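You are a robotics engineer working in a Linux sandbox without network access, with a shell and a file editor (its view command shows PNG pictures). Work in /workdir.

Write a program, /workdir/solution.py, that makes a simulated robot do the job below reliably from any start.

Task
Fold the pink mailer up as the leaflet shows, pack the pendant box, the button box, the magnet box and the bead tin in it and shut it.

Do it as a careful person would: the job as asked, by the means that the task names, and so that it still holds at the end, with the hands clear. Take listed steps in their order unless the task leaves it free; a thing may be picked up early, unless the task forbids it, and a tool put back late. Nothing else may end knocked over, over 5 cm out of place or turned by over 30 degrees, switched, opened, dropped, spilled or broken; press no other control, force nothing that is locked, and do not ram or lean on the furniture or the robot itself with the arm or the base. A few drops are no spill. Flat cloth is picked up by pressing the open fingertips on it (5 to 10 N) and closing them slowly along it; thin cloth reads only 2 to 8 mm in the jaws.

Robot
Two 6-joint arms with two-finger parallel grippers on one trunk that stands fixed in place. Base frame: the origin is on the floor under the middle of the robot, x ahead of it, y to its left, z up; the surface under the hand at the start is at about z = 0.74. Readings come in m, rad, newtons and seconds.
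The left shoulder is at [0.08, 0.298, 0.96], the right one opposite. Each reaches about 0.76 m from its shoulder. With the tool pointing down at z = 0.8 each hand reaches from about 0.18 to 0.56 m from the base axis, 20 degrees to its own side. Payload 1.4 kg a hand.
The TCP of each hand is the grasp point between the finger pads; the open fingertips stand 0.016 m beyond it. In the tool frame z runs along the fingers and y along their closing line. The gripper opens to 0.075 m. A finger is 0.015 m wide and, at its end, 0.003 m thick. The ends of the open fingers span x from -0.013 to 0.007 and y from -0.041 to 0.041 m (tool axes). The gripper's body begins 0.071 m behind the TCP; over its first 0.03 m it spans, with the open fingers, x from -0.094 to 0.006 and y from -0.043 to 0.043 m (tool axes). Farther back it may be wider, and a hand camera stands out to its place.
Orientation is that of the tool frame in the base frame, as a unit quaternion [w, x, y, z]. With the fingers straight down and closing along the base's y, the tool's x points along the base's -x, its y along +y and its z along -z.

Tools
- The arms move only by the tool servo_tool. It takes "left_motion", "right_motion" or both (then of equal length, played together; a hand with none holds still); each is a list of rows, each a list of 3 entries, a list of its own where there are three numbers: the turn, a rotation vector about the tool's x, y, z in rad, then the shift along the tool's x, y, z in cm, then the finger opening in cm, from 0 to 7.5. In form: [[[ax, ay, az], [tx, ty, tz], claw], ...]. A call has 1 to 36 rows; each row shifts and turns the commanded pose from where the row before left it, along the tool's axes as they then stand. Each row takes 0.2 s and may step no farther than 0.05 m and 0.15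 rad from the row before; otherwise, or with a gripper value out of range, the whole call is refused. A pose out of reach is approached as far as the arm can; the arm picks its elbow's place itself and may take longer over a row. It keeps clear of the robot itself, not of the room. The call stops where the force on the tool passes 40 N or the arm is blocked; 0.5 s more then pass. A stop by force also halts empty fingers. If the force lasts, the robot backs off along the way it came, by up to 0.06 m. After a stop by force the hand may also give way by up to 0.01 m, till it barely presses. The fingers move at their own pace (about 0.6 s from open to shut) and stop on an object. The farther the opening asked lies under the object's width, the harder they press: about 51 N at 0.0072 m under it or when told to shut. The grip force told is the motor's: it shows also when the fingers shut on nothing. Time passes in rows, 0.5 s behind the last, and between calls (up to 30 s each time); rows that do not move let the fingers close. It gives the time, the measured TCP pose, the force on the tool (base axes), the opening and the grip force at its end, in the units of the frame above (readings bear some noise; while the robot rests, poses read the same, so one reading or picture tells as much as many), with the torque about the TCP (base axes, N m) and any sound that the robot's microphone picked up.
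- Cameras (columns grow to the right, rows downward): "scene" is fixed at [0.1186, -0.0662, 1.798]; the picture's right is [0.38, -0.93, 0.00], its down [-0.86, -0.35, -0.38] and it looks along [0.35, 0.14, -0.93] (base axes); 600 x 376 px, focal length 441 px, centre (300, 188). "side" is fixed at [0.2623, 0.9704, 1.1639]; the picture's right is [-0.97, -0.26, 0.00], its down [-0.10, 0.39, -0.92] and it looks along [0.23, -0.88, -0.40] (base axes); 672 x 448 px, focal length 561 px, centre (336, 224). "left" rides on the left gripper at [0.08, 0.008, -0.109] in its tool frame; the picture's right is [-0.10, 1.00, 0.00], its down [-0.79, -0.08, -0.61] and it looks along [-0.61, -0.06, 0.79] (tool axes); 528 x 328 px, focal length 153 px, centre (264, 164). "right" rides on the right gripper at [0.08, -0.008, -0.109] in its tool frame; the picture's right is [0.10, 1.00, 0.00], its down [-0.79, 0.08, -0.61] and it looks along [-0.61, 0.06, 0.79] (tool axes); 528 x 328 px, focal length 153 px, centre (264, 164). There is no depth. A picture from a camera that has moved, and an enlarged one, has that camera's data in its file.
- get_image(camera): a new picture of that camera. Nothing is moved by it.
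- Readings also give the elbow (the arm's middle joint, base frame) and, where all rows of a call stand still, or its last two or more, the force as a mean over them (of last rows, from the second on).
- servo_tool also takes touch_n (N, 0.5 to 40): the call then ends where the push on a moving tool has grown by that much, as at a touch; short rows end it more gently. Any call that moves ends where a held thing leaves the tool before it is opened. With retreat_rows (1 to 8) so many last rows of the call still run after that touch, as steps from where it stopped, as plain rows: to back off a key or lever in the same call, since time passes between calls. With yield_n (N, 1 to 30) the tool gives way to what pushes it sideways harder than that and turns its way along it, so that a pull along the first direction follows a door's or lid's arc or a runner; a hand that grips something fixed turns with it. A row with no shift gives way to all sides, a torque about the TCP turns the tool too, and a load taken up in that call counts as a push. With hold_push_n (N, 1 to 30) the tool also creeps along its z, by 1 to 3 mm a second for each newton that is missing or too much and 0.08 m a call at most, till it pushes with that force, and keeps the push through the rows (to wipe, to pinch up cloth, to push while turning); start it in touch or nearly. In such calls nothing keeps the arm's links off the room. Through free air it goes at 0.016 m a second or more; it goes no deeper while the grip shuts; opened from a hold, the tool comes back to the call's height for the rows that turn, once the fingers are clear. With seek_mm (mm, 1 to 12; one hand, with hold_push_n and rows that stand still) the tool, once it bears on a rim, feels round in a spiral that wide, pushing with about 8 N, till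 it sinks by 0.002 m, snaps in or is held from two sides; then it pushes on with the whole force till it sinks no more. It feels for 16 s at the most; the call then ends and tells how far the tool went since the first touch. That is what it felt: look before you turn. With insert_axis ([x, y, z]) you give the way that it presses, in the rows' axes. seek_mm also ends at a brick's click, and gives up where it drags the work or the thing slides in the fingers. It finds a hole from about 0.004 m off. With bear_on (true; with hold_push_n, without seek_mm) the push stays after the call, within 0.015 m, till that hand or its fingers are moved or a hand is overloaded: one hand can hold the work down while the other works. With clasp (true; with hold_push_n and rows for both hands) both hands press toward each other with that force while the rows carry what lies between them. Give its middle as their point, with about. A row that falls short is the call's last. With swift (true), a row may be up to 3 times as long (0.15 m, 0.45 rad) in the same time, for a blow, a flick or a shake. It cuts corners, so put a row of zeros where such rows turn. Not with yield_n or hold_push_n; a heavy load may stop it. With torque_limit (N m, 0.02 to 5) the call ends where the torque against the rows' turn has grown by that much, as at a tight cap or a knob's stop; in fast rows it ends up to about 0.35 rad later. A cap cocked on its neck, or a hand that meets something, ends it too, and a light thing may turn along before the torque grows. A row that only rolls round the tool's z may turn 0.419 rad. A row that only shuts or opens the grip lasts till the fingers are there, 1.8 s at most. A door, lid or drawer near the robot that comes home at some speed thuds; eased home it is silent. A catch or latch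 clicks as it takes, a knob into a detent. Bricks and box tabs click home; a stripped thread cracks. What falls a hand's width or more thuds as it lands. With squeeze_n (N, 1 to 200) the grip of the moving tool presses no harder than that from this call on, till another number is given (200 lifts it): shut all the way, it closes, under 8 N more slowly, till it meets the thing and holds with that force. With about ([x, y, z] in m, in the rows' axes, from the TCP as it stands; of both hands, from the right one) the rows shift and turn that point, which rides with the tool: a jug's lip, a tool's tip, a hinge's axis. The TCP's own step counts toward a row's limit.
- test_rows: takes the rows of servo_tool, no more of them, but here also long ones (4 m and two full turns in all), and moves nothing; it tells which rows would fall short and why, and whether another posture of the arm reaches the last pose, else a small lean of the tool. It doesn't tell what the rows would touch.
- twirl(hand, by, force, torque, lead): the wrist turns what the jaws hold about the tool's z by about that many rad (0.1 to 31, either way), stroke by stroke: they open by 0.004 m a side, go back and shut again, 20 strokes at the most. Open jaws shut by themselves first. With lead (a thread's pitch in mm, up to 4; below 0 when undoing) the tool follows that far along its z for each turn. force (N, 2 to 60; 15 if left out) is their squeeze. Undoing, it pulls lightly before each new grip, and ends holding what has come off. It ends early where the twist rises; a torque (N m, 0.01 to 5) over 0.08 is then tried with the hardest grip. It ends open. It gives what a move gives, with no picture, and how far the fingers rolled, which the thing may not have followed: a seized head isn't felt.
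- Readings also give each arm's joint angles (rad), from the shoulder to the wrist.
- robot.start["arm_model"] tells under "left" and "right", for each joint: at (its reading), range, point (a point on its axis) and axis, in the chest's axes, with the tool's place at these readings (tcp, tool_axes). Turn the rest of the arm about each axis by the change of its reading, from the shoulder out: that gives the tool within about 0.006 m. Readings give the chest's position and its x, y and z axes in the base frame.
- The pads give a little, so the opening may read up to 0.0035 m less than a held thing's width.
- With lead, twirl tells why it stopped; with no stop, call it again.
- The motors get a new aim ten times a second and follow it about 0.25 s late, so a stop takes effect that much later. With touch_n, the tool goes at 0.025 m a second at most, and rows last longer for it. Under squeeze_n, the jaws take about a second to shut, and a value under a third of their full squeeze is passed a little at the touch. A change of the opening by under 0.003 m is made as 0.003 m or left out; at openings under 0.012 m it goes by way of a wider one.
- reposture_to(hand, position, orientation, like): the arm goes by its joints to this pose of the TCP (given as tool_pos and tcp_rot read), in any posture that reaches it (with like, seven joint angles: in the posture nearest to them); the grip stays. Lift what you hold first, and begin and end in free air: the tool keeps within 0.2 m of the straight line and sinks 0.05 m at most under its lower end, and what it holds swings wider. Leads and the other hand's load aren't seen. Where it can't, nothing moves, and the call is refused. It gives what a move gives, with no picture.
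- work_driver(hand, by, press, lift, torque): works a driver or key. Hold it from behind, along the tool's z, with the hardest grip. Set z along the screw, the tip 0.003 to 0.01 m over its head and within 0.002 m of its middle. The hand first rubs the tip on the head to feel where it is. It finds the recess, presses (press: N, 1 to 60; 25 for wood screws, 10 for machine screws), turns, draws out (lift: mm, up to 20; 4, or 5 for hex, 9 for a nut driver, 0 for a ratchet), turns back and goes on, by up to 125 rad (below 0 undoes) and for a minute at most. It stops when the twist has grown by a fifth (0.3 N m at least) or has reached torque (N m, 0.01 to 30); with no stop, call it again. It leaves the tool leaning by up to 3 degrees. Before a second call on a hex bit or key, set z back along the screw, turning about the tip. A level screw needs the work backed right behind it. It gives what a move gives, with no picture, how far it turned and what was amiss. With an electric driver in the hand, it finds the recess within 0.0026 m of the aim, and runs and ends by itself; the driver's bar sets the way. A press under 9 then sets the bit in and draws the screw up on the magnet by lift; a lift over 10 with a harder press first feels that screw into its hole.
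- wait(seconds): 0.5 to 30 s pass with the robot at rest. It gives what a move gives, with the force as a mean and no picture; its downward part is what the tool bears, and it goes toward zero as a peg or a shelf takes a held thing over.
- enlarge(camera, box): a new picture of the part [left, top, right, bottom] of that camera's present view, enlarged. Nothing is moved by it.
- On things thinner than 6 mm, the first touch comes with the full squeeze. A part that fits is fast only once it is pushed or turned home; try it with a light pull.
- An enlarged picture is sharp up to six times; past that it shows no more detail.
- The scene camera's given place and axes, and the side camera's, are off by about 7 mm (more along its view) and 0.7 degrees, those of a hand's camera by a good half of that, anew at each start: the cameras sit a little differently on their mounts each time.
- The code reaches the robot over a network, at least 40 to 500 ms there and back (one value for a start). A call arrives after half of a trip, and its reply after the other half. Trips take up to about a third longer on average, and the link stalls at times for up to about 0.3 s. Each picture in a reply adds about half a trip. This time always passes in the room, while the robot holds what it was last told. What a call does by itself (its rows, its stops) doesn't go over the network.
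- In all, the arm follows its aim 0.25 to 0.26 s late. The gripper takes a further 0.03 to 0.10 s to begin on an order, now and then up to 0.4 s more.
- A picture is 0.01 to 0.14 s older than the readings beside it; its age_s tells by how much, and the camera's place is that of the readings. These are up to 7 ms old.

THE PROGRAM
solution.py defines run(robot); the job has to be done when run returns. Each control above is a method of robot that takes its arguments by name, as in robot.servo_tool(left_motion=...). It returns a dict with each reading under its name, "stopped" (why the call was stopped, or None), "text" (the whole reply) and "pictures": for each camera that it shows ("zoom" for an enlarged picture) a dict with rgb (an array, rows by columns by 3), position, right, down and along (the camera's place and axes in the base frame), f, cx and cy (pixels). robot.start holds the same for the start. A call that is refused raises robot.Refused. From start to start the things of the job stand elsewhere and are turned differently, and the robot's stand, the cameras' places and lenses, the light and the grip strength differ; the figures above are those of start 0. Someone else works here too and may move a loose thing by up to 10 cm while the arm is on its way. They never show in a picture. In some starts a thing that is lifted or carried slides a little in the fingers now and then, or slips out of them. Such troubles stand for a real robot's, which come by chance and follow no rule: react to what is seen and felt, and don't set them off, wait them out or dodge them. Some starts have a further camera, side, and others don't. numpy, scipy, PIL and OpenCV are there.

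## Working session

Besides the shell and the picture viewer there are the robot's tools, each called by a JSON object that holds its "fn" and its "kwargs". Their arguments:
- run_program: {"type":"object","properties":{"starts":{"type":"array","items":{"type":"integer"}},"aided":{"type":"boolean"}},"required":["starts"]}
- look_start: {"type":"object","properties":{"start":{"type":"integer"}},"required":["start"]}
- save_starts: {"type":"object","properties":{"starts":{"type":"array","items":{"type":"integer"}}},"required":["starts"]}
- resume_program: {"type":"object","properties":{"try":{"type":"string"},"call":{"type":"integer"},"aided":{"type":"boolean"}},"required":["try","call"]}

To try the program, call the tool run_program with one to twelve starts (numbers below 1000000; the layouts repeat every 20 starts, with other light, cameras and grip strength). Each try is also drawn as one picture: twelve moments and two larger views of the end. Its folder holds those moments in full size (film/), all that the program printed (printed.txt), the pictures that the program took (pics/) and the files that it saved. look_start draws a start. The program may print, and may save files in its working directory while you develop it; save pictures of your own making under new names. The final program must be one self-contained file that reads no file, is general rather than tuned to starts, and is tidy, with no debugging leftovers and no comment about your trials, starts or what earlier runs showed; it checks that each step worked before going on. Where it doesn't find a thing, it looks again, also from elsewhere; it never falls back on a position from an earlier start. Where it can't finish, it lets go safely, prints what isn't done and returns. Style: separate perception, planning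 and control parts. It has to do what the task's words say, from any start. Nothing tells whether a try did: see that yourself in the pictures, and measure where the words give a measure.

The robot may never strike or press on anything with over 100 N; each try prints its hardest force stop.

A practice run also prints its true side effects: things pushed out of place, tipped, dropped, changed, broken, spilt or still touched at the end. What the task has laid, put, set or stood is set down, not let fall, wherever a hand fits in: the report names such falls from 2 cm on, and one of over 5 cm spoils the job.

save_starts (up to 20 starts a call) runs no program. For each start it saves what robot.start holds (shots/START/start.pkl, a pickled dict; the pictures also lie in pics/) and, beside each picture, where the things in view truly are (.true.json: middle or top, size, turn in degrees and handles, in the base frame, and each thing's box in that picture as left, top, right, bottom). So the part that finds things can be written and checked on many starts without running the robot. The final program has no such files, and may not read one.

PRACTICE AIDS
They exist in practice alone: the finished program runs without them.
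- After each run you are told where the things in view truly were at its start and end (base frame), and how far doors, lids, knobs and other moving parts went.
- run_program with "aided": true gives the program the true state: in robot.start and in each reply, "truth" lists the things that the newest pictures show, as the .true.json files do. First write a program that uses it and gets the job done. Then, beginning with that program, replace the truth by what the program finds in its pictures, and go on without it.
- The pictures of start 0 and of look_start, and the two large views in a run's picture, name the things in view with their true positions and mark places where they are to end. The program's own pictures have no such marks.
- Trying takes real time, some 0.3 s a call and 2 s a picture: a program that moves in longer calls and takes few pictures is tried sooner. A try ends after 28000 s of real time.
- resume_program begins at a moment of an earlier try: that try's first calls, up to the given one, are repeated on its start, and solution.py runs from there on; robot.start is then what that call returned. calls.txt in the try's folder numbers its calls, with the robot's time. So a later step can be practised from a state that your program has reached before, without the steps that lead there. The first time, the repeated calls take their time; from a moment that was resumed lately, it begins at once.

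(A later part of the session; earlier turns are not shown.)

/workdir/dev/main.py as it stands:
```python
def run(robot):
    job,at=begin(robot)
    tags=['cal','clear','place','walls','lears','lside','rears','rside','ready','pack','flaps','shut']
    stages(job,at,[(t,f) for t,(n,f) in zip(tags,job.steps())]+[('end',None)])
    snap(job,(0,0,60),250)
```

{"fn": "resume_program", "kwargs": {"try": "runs/086_start74", "call": 435, "aided": true}}

```text
start 74: the program ran to its end; ended at 871 s after 88 calls; force stops 0; side effects: none; picture: runs/087_start74/film.png
truly, at the start (base frame, m): pink mailer middle [0.445, 0.113, 0.741], turned -73.0 degrees; pendant box middle [0.557, 0.443, 0.748], turned -139.0 degrees; pink mailer inside top [0.449, 0.114, 0.743], turned -73.0 degrees; button box middle [0.466, 0.389, 0.748], turned -119.0 degrees; magnet box middle [0.689, -0.107, 0.748], turned -15.0 degrees; bead tin middle [0.463, -0.26, 0.748], turned -7.0 degrees; pink mailer left front ear middle [0.33, 0.184, 0.741], turned to -0.0 degrees (shut 90.0, open 0.0); pink mailer left outer wall middle [0.409, 0.229, 0.741], turned to -0.0 degrees (shut 90.0, open 0.0); pink mailer left wall top middle [0.397, 0.269, 0.741], turned to 0.0 degrees (shut 90.0, open 0.0); pink mailer left inner wall middle [0.384, 0.308, 0.741], turned to 0.0 degrees (shut 90.0, open 0.0); pink mailer front wall middle [0.36, 0.086, 0.741], turned to -0.0 degrees (shut 90.0, open 0.0); pink mailer left back ear middle [0.499, 0.237, 0.741], turned to 0.0 degrees (shut 90.0, open 0.0); pink mailer right front ear middle [0.392, -0.012, 0.741], turned to -0.0 degrees (shut 90.0, open 0.0); pink mailer back wall middle [0.531, 0.14, 0.741], turned to -0.0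 degrees (shut 90.0, open 0.0); pink mailer right outer wall middle [0.482, -0.004, 0.741], turned to -0.0 degrees (shut 90.0, open 0.0); pink mailer left lid wing middle [0.585, 0.261, 0.741], turned to 0.0 degrees (shut 90.0, open 0.0)
truly, at the end (base frame, m): pink mailer middle [0.426, 0.007, 0.741], turned -92.0 degrees; pendant box middle [0.424, 0.009, 0.751], turned 178.0 degrees; pink mailer inside top [0.43, 0.007, 0.743], turned -92.0 degrees; button box middle [0.422, 0.015, 0.766], turned 178.0 degrees; magnet box middle [0.422, 0.013, 0.782], turned -1.0 degrees; bead tin middle [0.424, 0.009, 0.797], turned -14.0 degrees; height gauge middle [0.4, -0.799, 0.785], turned -90.0 degrees; guide block middle [0.4, -0.82, 0.758], turned -90.0 degrees
truly, parts that move: pink mailer left front ear turns from 90 (shut) to 0 (open) degrees: -0 at the start, -47.3 to 157.6 on the way, 89.5 at the end; pink mailer left outer wall turns from 90 (shut) to 0 (open) degrees: -0 at the start, -0.1 to 90.3 on the way, 89.6 at the end; pink mailer left wall top turns from 90 (shut) to 0 (open) degrees: 0 at the start, 0 to 95 on the way, 91.3 at the end; pink mailer left inner wall turns from 90 (shut) to 0 (open) degrees: 0 at the start, 0 to 138.1 on the way, 88.2 at the end; pink mailer front wall turns from 90 (shut) to 0 (open) degrees: -0 at the start, -0 to 153.7 on the way, 90.2 at the end; pink mailer left back ear turns from 90 (shut) to 0 (open) degrees: 0 at the start, -58.8 to 159.4 on the way, 89.5 at the end; pink mailer right front ear turns from 90 (shut) to 0 (open) degrees: -0 at the start, -47.2 to 158.8 on the way, 89.5 at the end; pink mailer back wall turns from 90 (shut) to 0 (open) degrees: -0 at the start, -0.6 to 156.6 on the way, 89.3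 at the end
```

{"fn": "resume_program", "kwargs": {"try": "runs/086_start77", "call": 422, "aided": true}}

```text
start 77: the program ran to its end; ended at 737 s after 100 calls; force stops 0; side effects: none; picture: runs/088_start77/film.png
truly, at the start (base frame, m): pink mailer middle [0.389, -0.004, 0.741], turned -101.0 degrees; pendant box middle [0.339, 0.408, 0.748], turned 157.0 degrees; pink mailer inside top [0.393, -0.004, 0.743], turned -101.0 degrees; button box middle [0.312, 0.205, 0.748], turned -66.0 degrees; magnet box middle [0.411, -0.385, 0.748], turned -68.0 degrees; bead tin middle [0.518, -0.25, 0.748], turned 23.0 degrees; pink mailer left front ear middle [0.322, 0.114, 0.741], turned to -0.0 degrees (shut 90.0, open 0.0); pink mailer right front ear middle [0.283, -0.088, 0.741], turned to -0.0 degrees (shut 90.0, open 0.0); pink mailer right outer wall middle [0.367, -0.123, 0.741], turned to -0.0 degrees (shut 90.0, open 0.0); pink mailer right wall top middle [0.359, -0.165, 0.741], turned to 0.0 degrees (shut 90.0, open 0.0); pink mailer front wall middle [0.301, 0.013, 0.741], turned to -0.0 degrees (shut 90.0, open 0.0); pink mailer left outer wall middle [0.412, 0.116, 0.741], turned to -0.0 degrees (shut 90.0, open 0.0); pink mailer right inner wall middle [0.351, -0.205, 0.741], turned to 0.0 degrees (shut 90.0, open 0.0); pink mailer left wall top middle [0.42, 0.157, 0.741], turned to 0.0 degrees (shut 90.0, open 0.0); pink mailer right back ear middle [0.457, -0.121, 0.741], turned to 0.0 degrees (shut 90.0, open 0.0); pink mailer left inner wall middle [0.428, 0.198, 0.741], turned to 0.0 degrees (shut 90.0, open 0.0)
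truly, at the end (base frame, m): pink mailer middle [0.414, -0.001, 0.741], turned -93.0 degrees; pendant box middle [0.411, 0.001, 0.751], turned 178.0 degrees; pink mailer inside top [0.418, -0.001, 0.743], turned -93.0 degrees; button box middle [0.409, 0.002, 0.766], turned -3.0 degrees; magnet box middle [0.406, -0.003, 0.782], turned -91.0 degrees; bead tin middle [0.406, -0.004, 0.797], turned 13.0 degrees
truly, parts that move: pink mailer left front ear turns from 90 (shut) to 0 (open) degrees: -0 at the start, -31.6 to 153.7 on the way, 89.5 at the end; pink mailer right front ear turns from 90 (shut) to 0 (open) degrees: -0 at the start, -31.9 to 163.6 on the way, 89.5 at the end; pink mailer right outer wall turns from 90 (shut) to 0 (open) degrees: -0 at the start, -0.5 to 90.4 on the way, 89.7 at the end; pink mailer right wall top turns from 90 (shut) to 0 (open) degrees: 0 at the start, -0.2 to 95.1 on the way, 94.2 at the end; pink mailer front wall turns from 90 (shut) to 0 (open) degrees: -0 at the start, -0 to 149.6 on the way, 89.8 at the end; pink mailer left outer wall turns from 90 (shut) to 0 (open) degrees: -0 at the start, -0.1 to 90.3 on the way, 89.6 at the end; pink mailer right inner wall turns from 90 (shut) to 0 (open) degrees: 0 at the start, -0.1 to 136.2 on the way, 85.2 at the end; pink mailer left wall top turns from 90 (shut) to 0 (open) degrees: 0 at the start, -0.5 to 91.7 on the way, 90.7 at the end
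```

{"fn": "resume_program", "kwargs": {"try": "runs/086_start79", "call": 456, "aided": true}}

```text
start 79: the program ran to its end; ended at 779 s after 113 calls; force stops 0; side effects: none; picture: runs/089_start79/film.png
truly, at the start (base frame, m): pink mailer middle [0.479, 0.053, 0.741], turned 123.0 degrees; pendant box middle [0.289, 0.254, 0.748], turned 78.0 degrees; pink mailer inside top [0.476, 0.051, 0.743], turned 123.0 degrees; button box middle [0.438, 0.367, 0.748], turned 40.0 degrees; magnet box middle [0.379, -0.226, 0.748], turned -54.0 degrees; bead tin middle [0.279, -0.307, 0.748], turned -95.0 degrees; pink mailer right inner wall middle [0.368, 0.225, 0.741], turned to 0.0 degrees (shut 90.0, open 0.0); pink mailer right wall top middle [0.39, 0.19, 0.741], turned to 0.0 degrees (shut 90.0, open 0.0); pink mailer tuck flap middle [0.258, -0.09, 0.741], turned to -0.0 degrees (shut 90.0, open 0.0); pink mailer right outer wall middle [0.413, 0.155, 0.741], turned to -0.0 degrees (shut 90.0, open 0.0); pink mailer left lid wing middle [0.385, -0.128, 0.741], turned to 0.0 degrees (shut 90.0, open 0.0); pink mailer lid middle [0.329, -0.044, 0.741], turned to -0.0 degrees (shut 90.0, open 0.0); pink mailer right back ear middle [0.349, 0.091, 0.741], turned to 0.0 degrees (shut 90.0, open 0.0); pink mailer right front ear middle [0.497, 0.187, 0.741], turned to -0.0 degrees (shut 90.0, open 0.0); pink mailer left back ear middle [0.461, -0.081, 0.741], turned to 0.0 degrees (shut 90.0, open 0.0); pink mailer back wall middle [0.403, 0.004, 0.741], turned to -0.0 degrees (shut 90.0, open 0.0)
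truly, at the end (base frame, m): pink mailer middle [0.427, 0.006, 0.741], turned -93.0 degrees; pendant box middle [0.427, 0.008, 0.751], turned 87.0 degrees; pink mailer inside top [0.431, 0.005, 0.743], turned -93.0 degrees; button box middle [0.426, 0.008, 0.766], turned -1.0 degrees; magnet box middle [0.423, 0.004, 0.782], turned -92.0 degrees; bead tin middle [0.422, 0.005, 0.797], turned -96.0 degrees; height gauge middle [0.35, -0.849, 0.785], turned -90.0 degrees; guide block middle [0.35, -0.87, 0.758], turned -90.0 degrees
truly, parts that move: pink mailer right inner wall turns from 90 (shut) to 0 (open) degrees: 0 at the start, 0 to 136.8 on the way, 85.1 at the end; pink mailer right wall top turns from 90 (shut) to 0 (open) degrees: 0 at the start, 0 to 95 on the way, 94.4 at the end; pink mailer tuck flap turns from 90 (shut) to 0 (open) degrees: -0 at the start, -0 to 0.6 on the way, 0.4 at the end; pink mailer right outer wall turns from 90 (shut) to 0 (open) degrees: -0 at the start, -0.4 to 90.4 on the way, 89.7 at the end; pink mailer left lid wing turns from 90 (shut) to 0 (open) degrees: 0 at the start, -0.4 to 1.7 on the way, -0.4 at the end; pink mailer lid turns from 90 (shut) to 0 (open) degrees: -0 at the start, -1.5 to 1.3 on the way, -1.4 at the end; pink mailer right back ear turns from 90 (shut) to 0 (open) degrees: 0 at the start, -54.1 to 158.4 on the way, 89.5 at the end; pink mailer right front ear turns from 90 (shut) to 0 (open) degrees: -0 at the start, -32.1 to 164.4 on the way, 89.5 at the end
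```

```bash
cd /workdir; ls; ls runs | tail -8; cat dev/stop dev/from; wc -l src/*.py; for r in runs/087* runs/088* runs/089*; do echo == $r; grep -n -i "free\|mailer\|peer" $r/log.txt | tail -30; done
```

```text
__pycache__
dev
log.txt
pics
runs
shots
solution.py
src
start0
086_start75
086_start76
086_start77
086_start78
086_start79
087_start74
088_start77
089_start79
flaps
086
    10 src/00_head.py
   279 src/10_geometry.py
   379 src/20_vision.py
    76 src/25_table.py
    95 src/30_eyes.py
   310 src/35_plan.py
   133 src/40_arms.py
   178 src/50_moves.py
   181 src/55_pack.py
   353 src/60_fold.py
   100 src/70_close.py
    70 src/80_job.py
    15 src/90_run.py
  2179 total
== runs/087_start74
3:   free left 1.7 0.6
4:   free right 4.3 0.6
14:   free left 2.0 0.6
15:   free right 1.3 0.2
17:   free right 2.2 0.4
19:   free left 1.8 0.5
20:   free right 3.2 0.5
21:   free left 1.8 0.5
22:   free right 3.3 0.5
31:   free left 2.4 0.3
32:   free right 0.8 0.1
34:   free right 1.5 0.5
36:   free left 2.9 0.3
37:   free right 1.9 0.3
38:   free left 2.9 0.2
39:   free right 2.1 0.5
48:   free left 0.5 0.3
49:   free right 3.6 0.2
51:   free right 3.6 0.5
53:   free left 0.7 0.3
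54:   free right 2.3 0.4
55:   free left 0.6 0.3
56:   free right 1.8 0.3
65:   free left 2.5 0.3
66:   free right 0.6 0.2
68:   free right 2.5 0.3
70:   free left 2.6 0.3
71:   free right 2.8 0.4
== runs/088_start77
3:   free left 1.8 0.4
4:   free right 1.1 0.5
13:   free left 3.0 0.2
14:   free right 1.0 0.1
16:   free right 1.1 0.2
18:   free left 2.9 0.2
19:   free right 1.3 0.3
20:   free left 2.9 0.2
21:   free right 1.3 0.3
26:   free left 2.6 0.5
27:   free right 1.7 0.1
36:   free left 2.7 0.5
37:   free right 1.4 0.3
39:   free right 2.2 0.2
41:   free left 2.8 0.3
42:   free right 2.2 0.4
43:   free left 2.8 0.3
44:   free right 2.3 0.4
53:   free left 0.4 0.3
54:   free right 3.5 0.1
56:   free right 2.8 0.4
58:   free left 0.5 0.3
59:   free right 4.7 0.5
60:   free left 0.5 0.3
61:   free right 4.9 0.5
70:   free left 0.7 0.3
71:   free right 4.3 0.5
73:   free right 2.8 0.3
75:   free left 0.7 0.3
76:   free right 1.2 0.5
== runs/089_start79
19:   free right 2.3 0.7
22:   free right 2.2 0.9
27:   free left 3.1 0.3
28:   free right 2.6 0.9
31:   free left 2.5 0.5
32:   free right 5.0 0.6
41:   free left 3.4 0.1
42:   free right 0.5 0.3
44:   free left 3.6 0.1
45:   free right 0.5 0.3
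54:   free left 2.5 0.3
55:   free right 0.8 0.2
57:   free left 2.7 0.3
58:   free right 0.7 0.2
67:   free left 0.6 0.2
68:   free right 1.0 0.5
70:   free left 0.7 0.2
71:   free right 1.0 0.5
80:   free left 0.4 0.2
81:   free right 3.0 0.3
```

```bash
cd /workdir; echo end > dev/stop; cat dev/mk.sh; dev/mk.sh; cat dev/final.py; cat runs/087_start74/log.txt | grep -v free | head -50
```

```text
#!/bin/bash
# mk.sh [main] -> solution.py (development build)
cd /workdir; cat src/[0-8]*.py dev/devx.py ${1:-dev/main.py} > solution.py; python3 -m py_compile solution.py
"""Builds the clean solution.py from src/."""
import ast, glob, sys
src=''.join(open(f).read() for f in sorted(glob.glob('/workdir/src/[0-9]*.py')))
drop=set()
for node in ast.walk(ast.parse(src)):
    if isinstance(node,ast.Expr) and isinstance(node.value,ast.Call) and isinstance(node.value.func,ast.Name) and node.value.func.id in('say','seen','seen_item','tipped','moving','log','snap'):
        drop|=set(range(node.lineno,node.end_lineno+1))
out=''.join(l for i,l in enumerate(src.splitlines(True),1) if i not in drop)
ast.parse(out)
open(sys.argv[1] if len(sys.argv)>1 else '/workdir/solution.py','w').write(out)
print(len(out.splitlines()),'lines; longest',max(map(len,out.splitlines())))
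resumed at pack 435
== checkpoint pack call 435 t727
   item 438 scene but (553,439,40) 0.57 0.76 0.60 0.38 miss [-90.9 -54. ] 20
   item 439 scene pen (551,438,42) 1.00 0.78 0.59 0.52 miss [2.5 0.9] -1
   item 442 left pen (550,442,42) 0.96 miss [ 3.5 -3.1] -1
445 t739 down |l -442,119,5 lag -1,-1,-1 F 1,2,3 w75 |box 0,-2,1 -1 t0 | 
446 t741 closed on 46 |l -443,118,4 lag 0,0,0 F 0,-2,2 w45 |box 0,-2,1 -1 t0 | 
447 t746 brought |l 0,-2,102 lag 0,2,0 F -1,-2,0 w45 |box 0,-2,1 -1 t0 | 
450 t750 brought |l -1,0,35 lag 0,1,-1 F 0,1,1 w45 |box 0,-2,2 -1 t1 | 
451 t752 brought |l 0,1,8 lag -1,0,0 F 0,-1,0 w45 |box 0,-1,2 -1 t0 | 
452 t754 stowed |l 1,0,8 lag -1,1,0 F 0,-1,0 w58 |box 0,0,2 -1 t0 | 
   item 456 scene pen (413,-3,71) 0.48 miss [3.6 8.5] 16
   item 458 right pen (419,7,-2) 0.99 miss [-2.4 -1. ] -1
   item 462 scene but (460,383,62) 0.70 1.00 0.44 0.43 miss [1.8 2.4] -2
   item 465 left but (458,387,62) 0.95 miss [ 3.8 -1.1] -1
467 t777 down |l -383,28,4 lag 0,1,-1 F 1,1,6 w75 |box 0,1,1 -1 t0 | 
468 t779 closed on 44 |l -385,27,4 lag 1,2,0 F 0,1,8 w43 |box 0,1,1 -1 t0 | 
469 t783 brought |l 0,-1,100 lag 0,1,2 F -3,-2,0 w43 |box 0,1,1 -1 t0 | 
471 t786 brought |l 0,-1,34 lag 0,1,1 F -1,-1,1 w43 |box 0,1,1 -1 t0 | 
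472 t788 brought |l 1,-1,23 lag 0,2,0 F 1,1,2 w43 |box 0,1,1 -1 t0 | 
473 t789 stowed |l 0,-3,22 lag 1,2,1 F 1,1,0 w56 |box 0,1,1 -1 t0 | 
   item 477 scene but (418,-13,-25) 0.49 miss [-4.4 17.6] 22
   item 479 right but (416,7,-2) 0.99 miss [-2.4 -2.4] -1
   item 483 scene mag (433,-376,-40) 0.05 0.29 1.00 0.49 miss [-4.6 -1.3] -2
   item 486 right mag (432,-376,48) 1.00 miss [-3.1 -0.8] -0
489 t812 down |r 380,25,4 lag 2,1,-2 F -2,-1,4 w75 |box 0,1,1 -1 t0 | 
490 t814 closed on 50 |r 381,24,4 lag 0,2,-1 F 0,-5,7 w49 |box 0,1,1 -1 t0 | 
491 t819 brought |r -1,0,101 lag 1,0,0 F 0,0,0 w49 |box 0,1,1 -1 t0 | 
492 t820 brought |r 0,-1,50 lag 0,1,-2 F 1,1,0 w49 |box 0,1,1 -1 t0 | 
493 t822 brought |r 1,-1,40 lag -1,1,0 F -2,0,1 w49 |box 0,1,1 -1 t0 | 
494 t824 stowed |r 0,-1,40 lag 0,0,0 F 1,0,1 w62 |box 0,1,1 -1 t0 | 
   item 498 scene mag (423,-15,-92) 0.55 miss [-9.9 21.6] -0
   item 500 right mag (415,9,-92) 1.00 miss [-1.9 -1.9] -0
   item 504 scene bea (334,-400,0) 0.30 0.37 0.31 1.00 miss [-3.9  1.2]
   item 507 right bea (333,-398,0) 1.00 miss [-2.4 -0.8]
509 t845 down |r 403,-74,4 lag 0,1,-1 F 0,-2,7 w75 |box 0,1,1 -1 t0 | 
510 t847 closed on 48 |r 406,-74,4 lag -2,2,0 F 0,-1,5 w46 |box 0,1,1 -1 t0 | 
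511 t852 brought |r 1,-2,101 lag -1,2,-1 F 3,-3,-1 w46 |box 0,1,1 -1 t0 | 
513 t854 brought |r 0,0,64 lag -1,2,0 F 0,-1,1 w46 |box 0,1,1 -1 t0 | 
514 t856 brought |r -1,1,55 lag 0,1,0 F 1,-1,2 w46 |box 0,1,1 -1 t0 | 
515 t857 stowed |r -1,1,55 lag 0,0,0 F -1,1,1 w60 |box 0,1,1 -1 t0 | 
   item 519 scene bea (430,18,0) 0.43 miss [-13.9 -12. ]
   item 521 right bea (418,8,0) 1.00 miss [-1.4 -2.5]
== checkpoint flaps call 522 t870
```

{"fn": "run_program", "kwargs": {"starts": [71,51], "aided": true}}

```text
start 71: the program ran to its end; ended at 995 s after 600 calls; force stops 0; side effects: none; picture: runs/090_start71/film.png
truly, at the start (base frame, m): pink mailer middle [0.252, 0.054, 0.741], turned -68.0 degrees; pendant box middle [0.299, 0.359, 0.748], turned -22.0 degrees; pink mailer inside top [0.255, 0.056, 0.743], turned -68.0 degrees; button box middle [0.454, 0.33, 0.748], turned 1.0 degrees; magnet box middle [0.379, -0.221, 0.748], turned 41.0 degrees; bead tin middle [0.541, -0.109, 0.748], turned -10.0 degrees; pink mailer left lid wing middle [0.379, 0.213, 0.741], turned to 0.0 degrees (shut 90.0, open 0.0); pink mailer left back ear middle [0.296, 0.183, 0.741], turned to 0.0 degrees (shut 90.0, open 0.0); pink mailer lid middle [0.417, 0.12, 0.741], turned to -0.0 degrees (shut 90.0, open 0.0); pink mailer back wall middle [0.335, 0.088, 0.741], turned to -0.0 degrees (shut 90.0, open 0.0); pink mailer left outer wall middle [0.206, 0.168, 0.741], turned to -0.0 degrees (shut 90.0, open 0.0); pink mailer right outer wall middle [0.297, -0.059, 0.741], turned to -0.0 degrees (shut 90.0, open 0.0); pink mailer left wall top middle [0.191, 0.207, 0.741], turned to 0.0 degrees (shut 90.0, open 0.0); pink mailer right front ear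 middle [0.207, -0.074, 0.741], turned to -0.0 degrees (shut 90.0, open 0.0); pink mailer right wall top middle [0.312, -0.098, 0.741], turned to 0.0 degrees (shut 90.0, open 0.0); pink mailer tuck flap middle [0.496, 0.152, 0.741], turned to -0.0 degrees (shut 90.0, open 0.0)
truly, at the end (base frame, m): pink mailer middle [0.402, 0.007, 0.741], turned -92.0 degrees; pendant box middle [0.399, 0.009, 0.751], turned -2.0 degrees; pink mailer inside top [0.406, 0.007, 0.743], turned -92.0 degrees; button box middle [0.397, 0.008, 0.766], turned -2.0 degrees; magnet box middle [0.401, 0.008, 0.782], turned -1.0 degrees; bead tin middle [0.398, 0.006, 0.797], turned -34.0 degrees; pink mailer left wall top middle [0.405, 0.088, 0.818], turned to 90.7 degrees (shut 90.0, open 0.0); pink mailer right wall top middle [0.4, -0.073, 0.818], turned to 91.5 degrees (shut 90.0, open 0.0); pink mailer left front ear middle [0.376, 0.088, 0.779], turned to 89.6 degrees (shut 90.0, open 0.0); pink mailer left outer wall middle [0.405, 0.091, 0.78], turned to 89.7 degrees (shut 90.0, open 0.0); pink mailer right front ear middle [0.371, -0.072, 0.779], turned to 89.5 degrees (shut 90.0, open 0.0); pink mailer right outer wall middle [0.4, -0.076, 0.78], turned to 89.7 degrees (shut 90.0, open 0.0); pink mailer left inner wall middle [0.405, 0.084, 0.781], turned to 88.8 degrees (shut 90.0, open 0.0); pink mailer right inner wall middle [0.4, -0.069, 0.781], turned to 88.0 degrees (shut 90.0, open 0.0); pink mailer left lid wing middle [0.407, 0.077, 0.788], turned to 94.1 degrees (shut 90.0, open 0.0); pink mailer right lid wing middle [0.403, -0.063, 0.788], turned to 94.1 degrees (shut 90.0, open 0.0)
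truly, parts that move: pink mailer left lid wing turns from 90 (shut) to 0 (open) degrees: 0 at the start, 0 to 162.3 on the way, 94.1 at the end; pink mailer left back ear turns from 90 (shut) to 0 (open) degrees: 0 at the start, -51 to 153.7 on the way, 90 at the end; pink mailer lid turns from 90 (shut) to 0 (open) degrees: -0 at the start, -12.1 to 91.5 on the way, 91.5 at the end; pink mailer back wall turns from 90 (shut) to 0 (open) degrees: -0 at the start, -0.7 to 154.3 on the way, 89.2 at the end; pink mailer left outer wall turns from 90 (shut) to 0 (open) degrees: -0 at the start, -0.1 to 90.3 on the way, 89.7 at the end; pink mailer right outer wall turns from 90 (shut) to 0 (open) degrees: -0 at the start, -0.7 to 90.4 on the way, 89.7 at the end; pink mailer left wall top turns from 90 (shut) to 0 (open) degrees: 0 at the start, -0.8 to 94.9 on the way, 90.7 at the end; pink mailer right front ear turns from 90 (shut) to 0 (open) degrees: -0 at the start, -41.9 to 158.7 on the way, 89.5 at the end

start 51: the program ran to its end; ended at 1020 s after 600 calls; force stops 0; side effects: none; picture: runs/090_start51/film.png
truly, at the start (base frame, m): pink mailer middle [0.252, 0.054, 0.741], turned -68.0 degrees; pendant box middle [0.299, 0.359, 0.748], turned -22.0 degrees; pink mailer inside top [0.255, 0.056, 0.743], turned -68.0 degrees; button box middle [0.454, 0.33, 0.748], turned 1.0 degrees; magnet box middle [0.379, -0.221, 0.748], turned 41.0 degrees; bead tin middle [0.541, -0.109, 0.748], turned -10.0 degrees; pink mailer left lid wing middle [0.379, 0.213, 0.741], turned to 0.0 degrees (shut 90.0, open 0.0); pink mailer right outer wall middle [0.297, -0.059, 0.741], turned to -0.0 degrees (shut 90.0, open 0.0); pink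 mailer left back ear middle [0.296, 0.183, 0.741], turned to 0.0 degrees (shut 90.0, open 0.0); pink mailer right front ear middle [0.207, -0.074, 0.741], turned to -0.0 degrees (shut 90.0, open 0.0); pink mailer right wall top middle [0.312, -0.098, 0.741], turned to 0.0 degrees (shut 90.0, open 0.0); pink mailer right inner wall middle [0.327, -0.136, 0.741], turned to 0.0 degrees (shut 90.0, open 0.0); pink mailer right back ear middle [0.372, -0.008, 0.741], turned to 0.0 degrees (shut 90.0, open 0.0); pink mailer front wall middle [0.168, 0.021, 0.741], turned to -0.0 degrees (shut 90.0, open 0.0); pink mailer lid middle [0.417, 0.12, 0.741], turned to -0.0 degrees (shut 90.0, open 0.0); pink mailer back wall middle [0.335, 0.088, 0.741], turned to -0.0 degrees (shut 90.0, open 0.0)
truly, at the end (base frame, m): pink mailer middle [0.409, 0.006, 0.741], turned -94.0 degrees; pendant box middle [0.405, 0.009, 0.751], turned -5.0 degrees; pink mailer inside top [0.413, 0.006, 0.743], turned -94.0 degrees; button box middle [0.404, 0.011, 0.766], turned -4.0 degrees; magnet box middle [0.404, 0.006, 0.782], turned -4.0 degrees; bead tin middle [0.404, 0.008, 0.797], turned -36.0 degrees; pink mailer left wall top middle [0.415, 0.086, 0.818], turned to 91.1 degrees (shut 90.0, open 0.0); pink mailer right wall top middle [0.403, -0.074, 0.818], turned to 92.6 degrees (shut 90.0, open 0.0); pink mailer left front ear middle [0.386, 0.088, 0.779], turned to 89.5 degrees (shut 90.0, open 0.0); pink mailer left outer wall middle [0.415, 0.089, 0.78], turned to 89.7 degrees (shut 90.0, open 0.0); pink mailer left inner wall middle [0.415, 0.082, 0.781], turned to 88.4 degrees (shut 90.0, open 0.0); pink mailer right outer wall middle [0.403, -0.077, 0.78], turned to 89.7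 degrees (shut 90.0, open 0.0); pink mailer left lid wing middle [0.417, 0.076, 0.788], turned to 93.1 degrees (shut 90.0, open 0.0); pink mailer right front ear middle [0.374, -0.072, 0.779], turned to 89.5 degrees (shut 90.0, open 0.0); pink mailer right inner wall middle [0.404, -0.07, 0.781], turned to 86.8 degrees (shut 90.0, open 0.0); pink mailer right lid wing middle [0.407, -0.065, 0.788], turned to 93.1 degrees (shut 90.0, open 0.0)
truly, parts that move: pink mailer left lid wing turns from 90 (shut) to 0 (open) degrees: 0 at the start, -0.4 to 160.4 on the way, 93.1 at the end; pink mailer right outer wall turns from 90 (shut) to 0 (open) degrees: -0 at the start, -0.7 to 90.4 on the way, 89.7 at the end; pink mailer left back ear turns from 90 (shut) to 0 (open) degrees: 0 at the start, -53.7 to 154.8 on the way, 90.1 at the end; pink mailer right front ear turns from 90 (shut) to 0 (open) degrees: -0 at the start, -39.1 to 158.3 on the way, 89.5 at the end; pink mailer right wall top turns from 90 (shut) to 0 (open) degrees: 0 at the start, -1 to 94.9 on the way, 92.6 at the end; pink mailer right inner wall turns from 90 (shut) to 0 (open) degrees: 0 at the start, 0 to 137.6 on the way, 86.8 at the end; pink mailer right back ear turns from 90 (shut) to 0 (open) degrees: 0 at the start, -53.7 to 157.5 on the way, 89.5 at the end; pink mailer front wall turns from 90 (shut) to 0 (open) degrees: -0 at the start, -0 to 151.4 on the way, 89.3 at the end
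```

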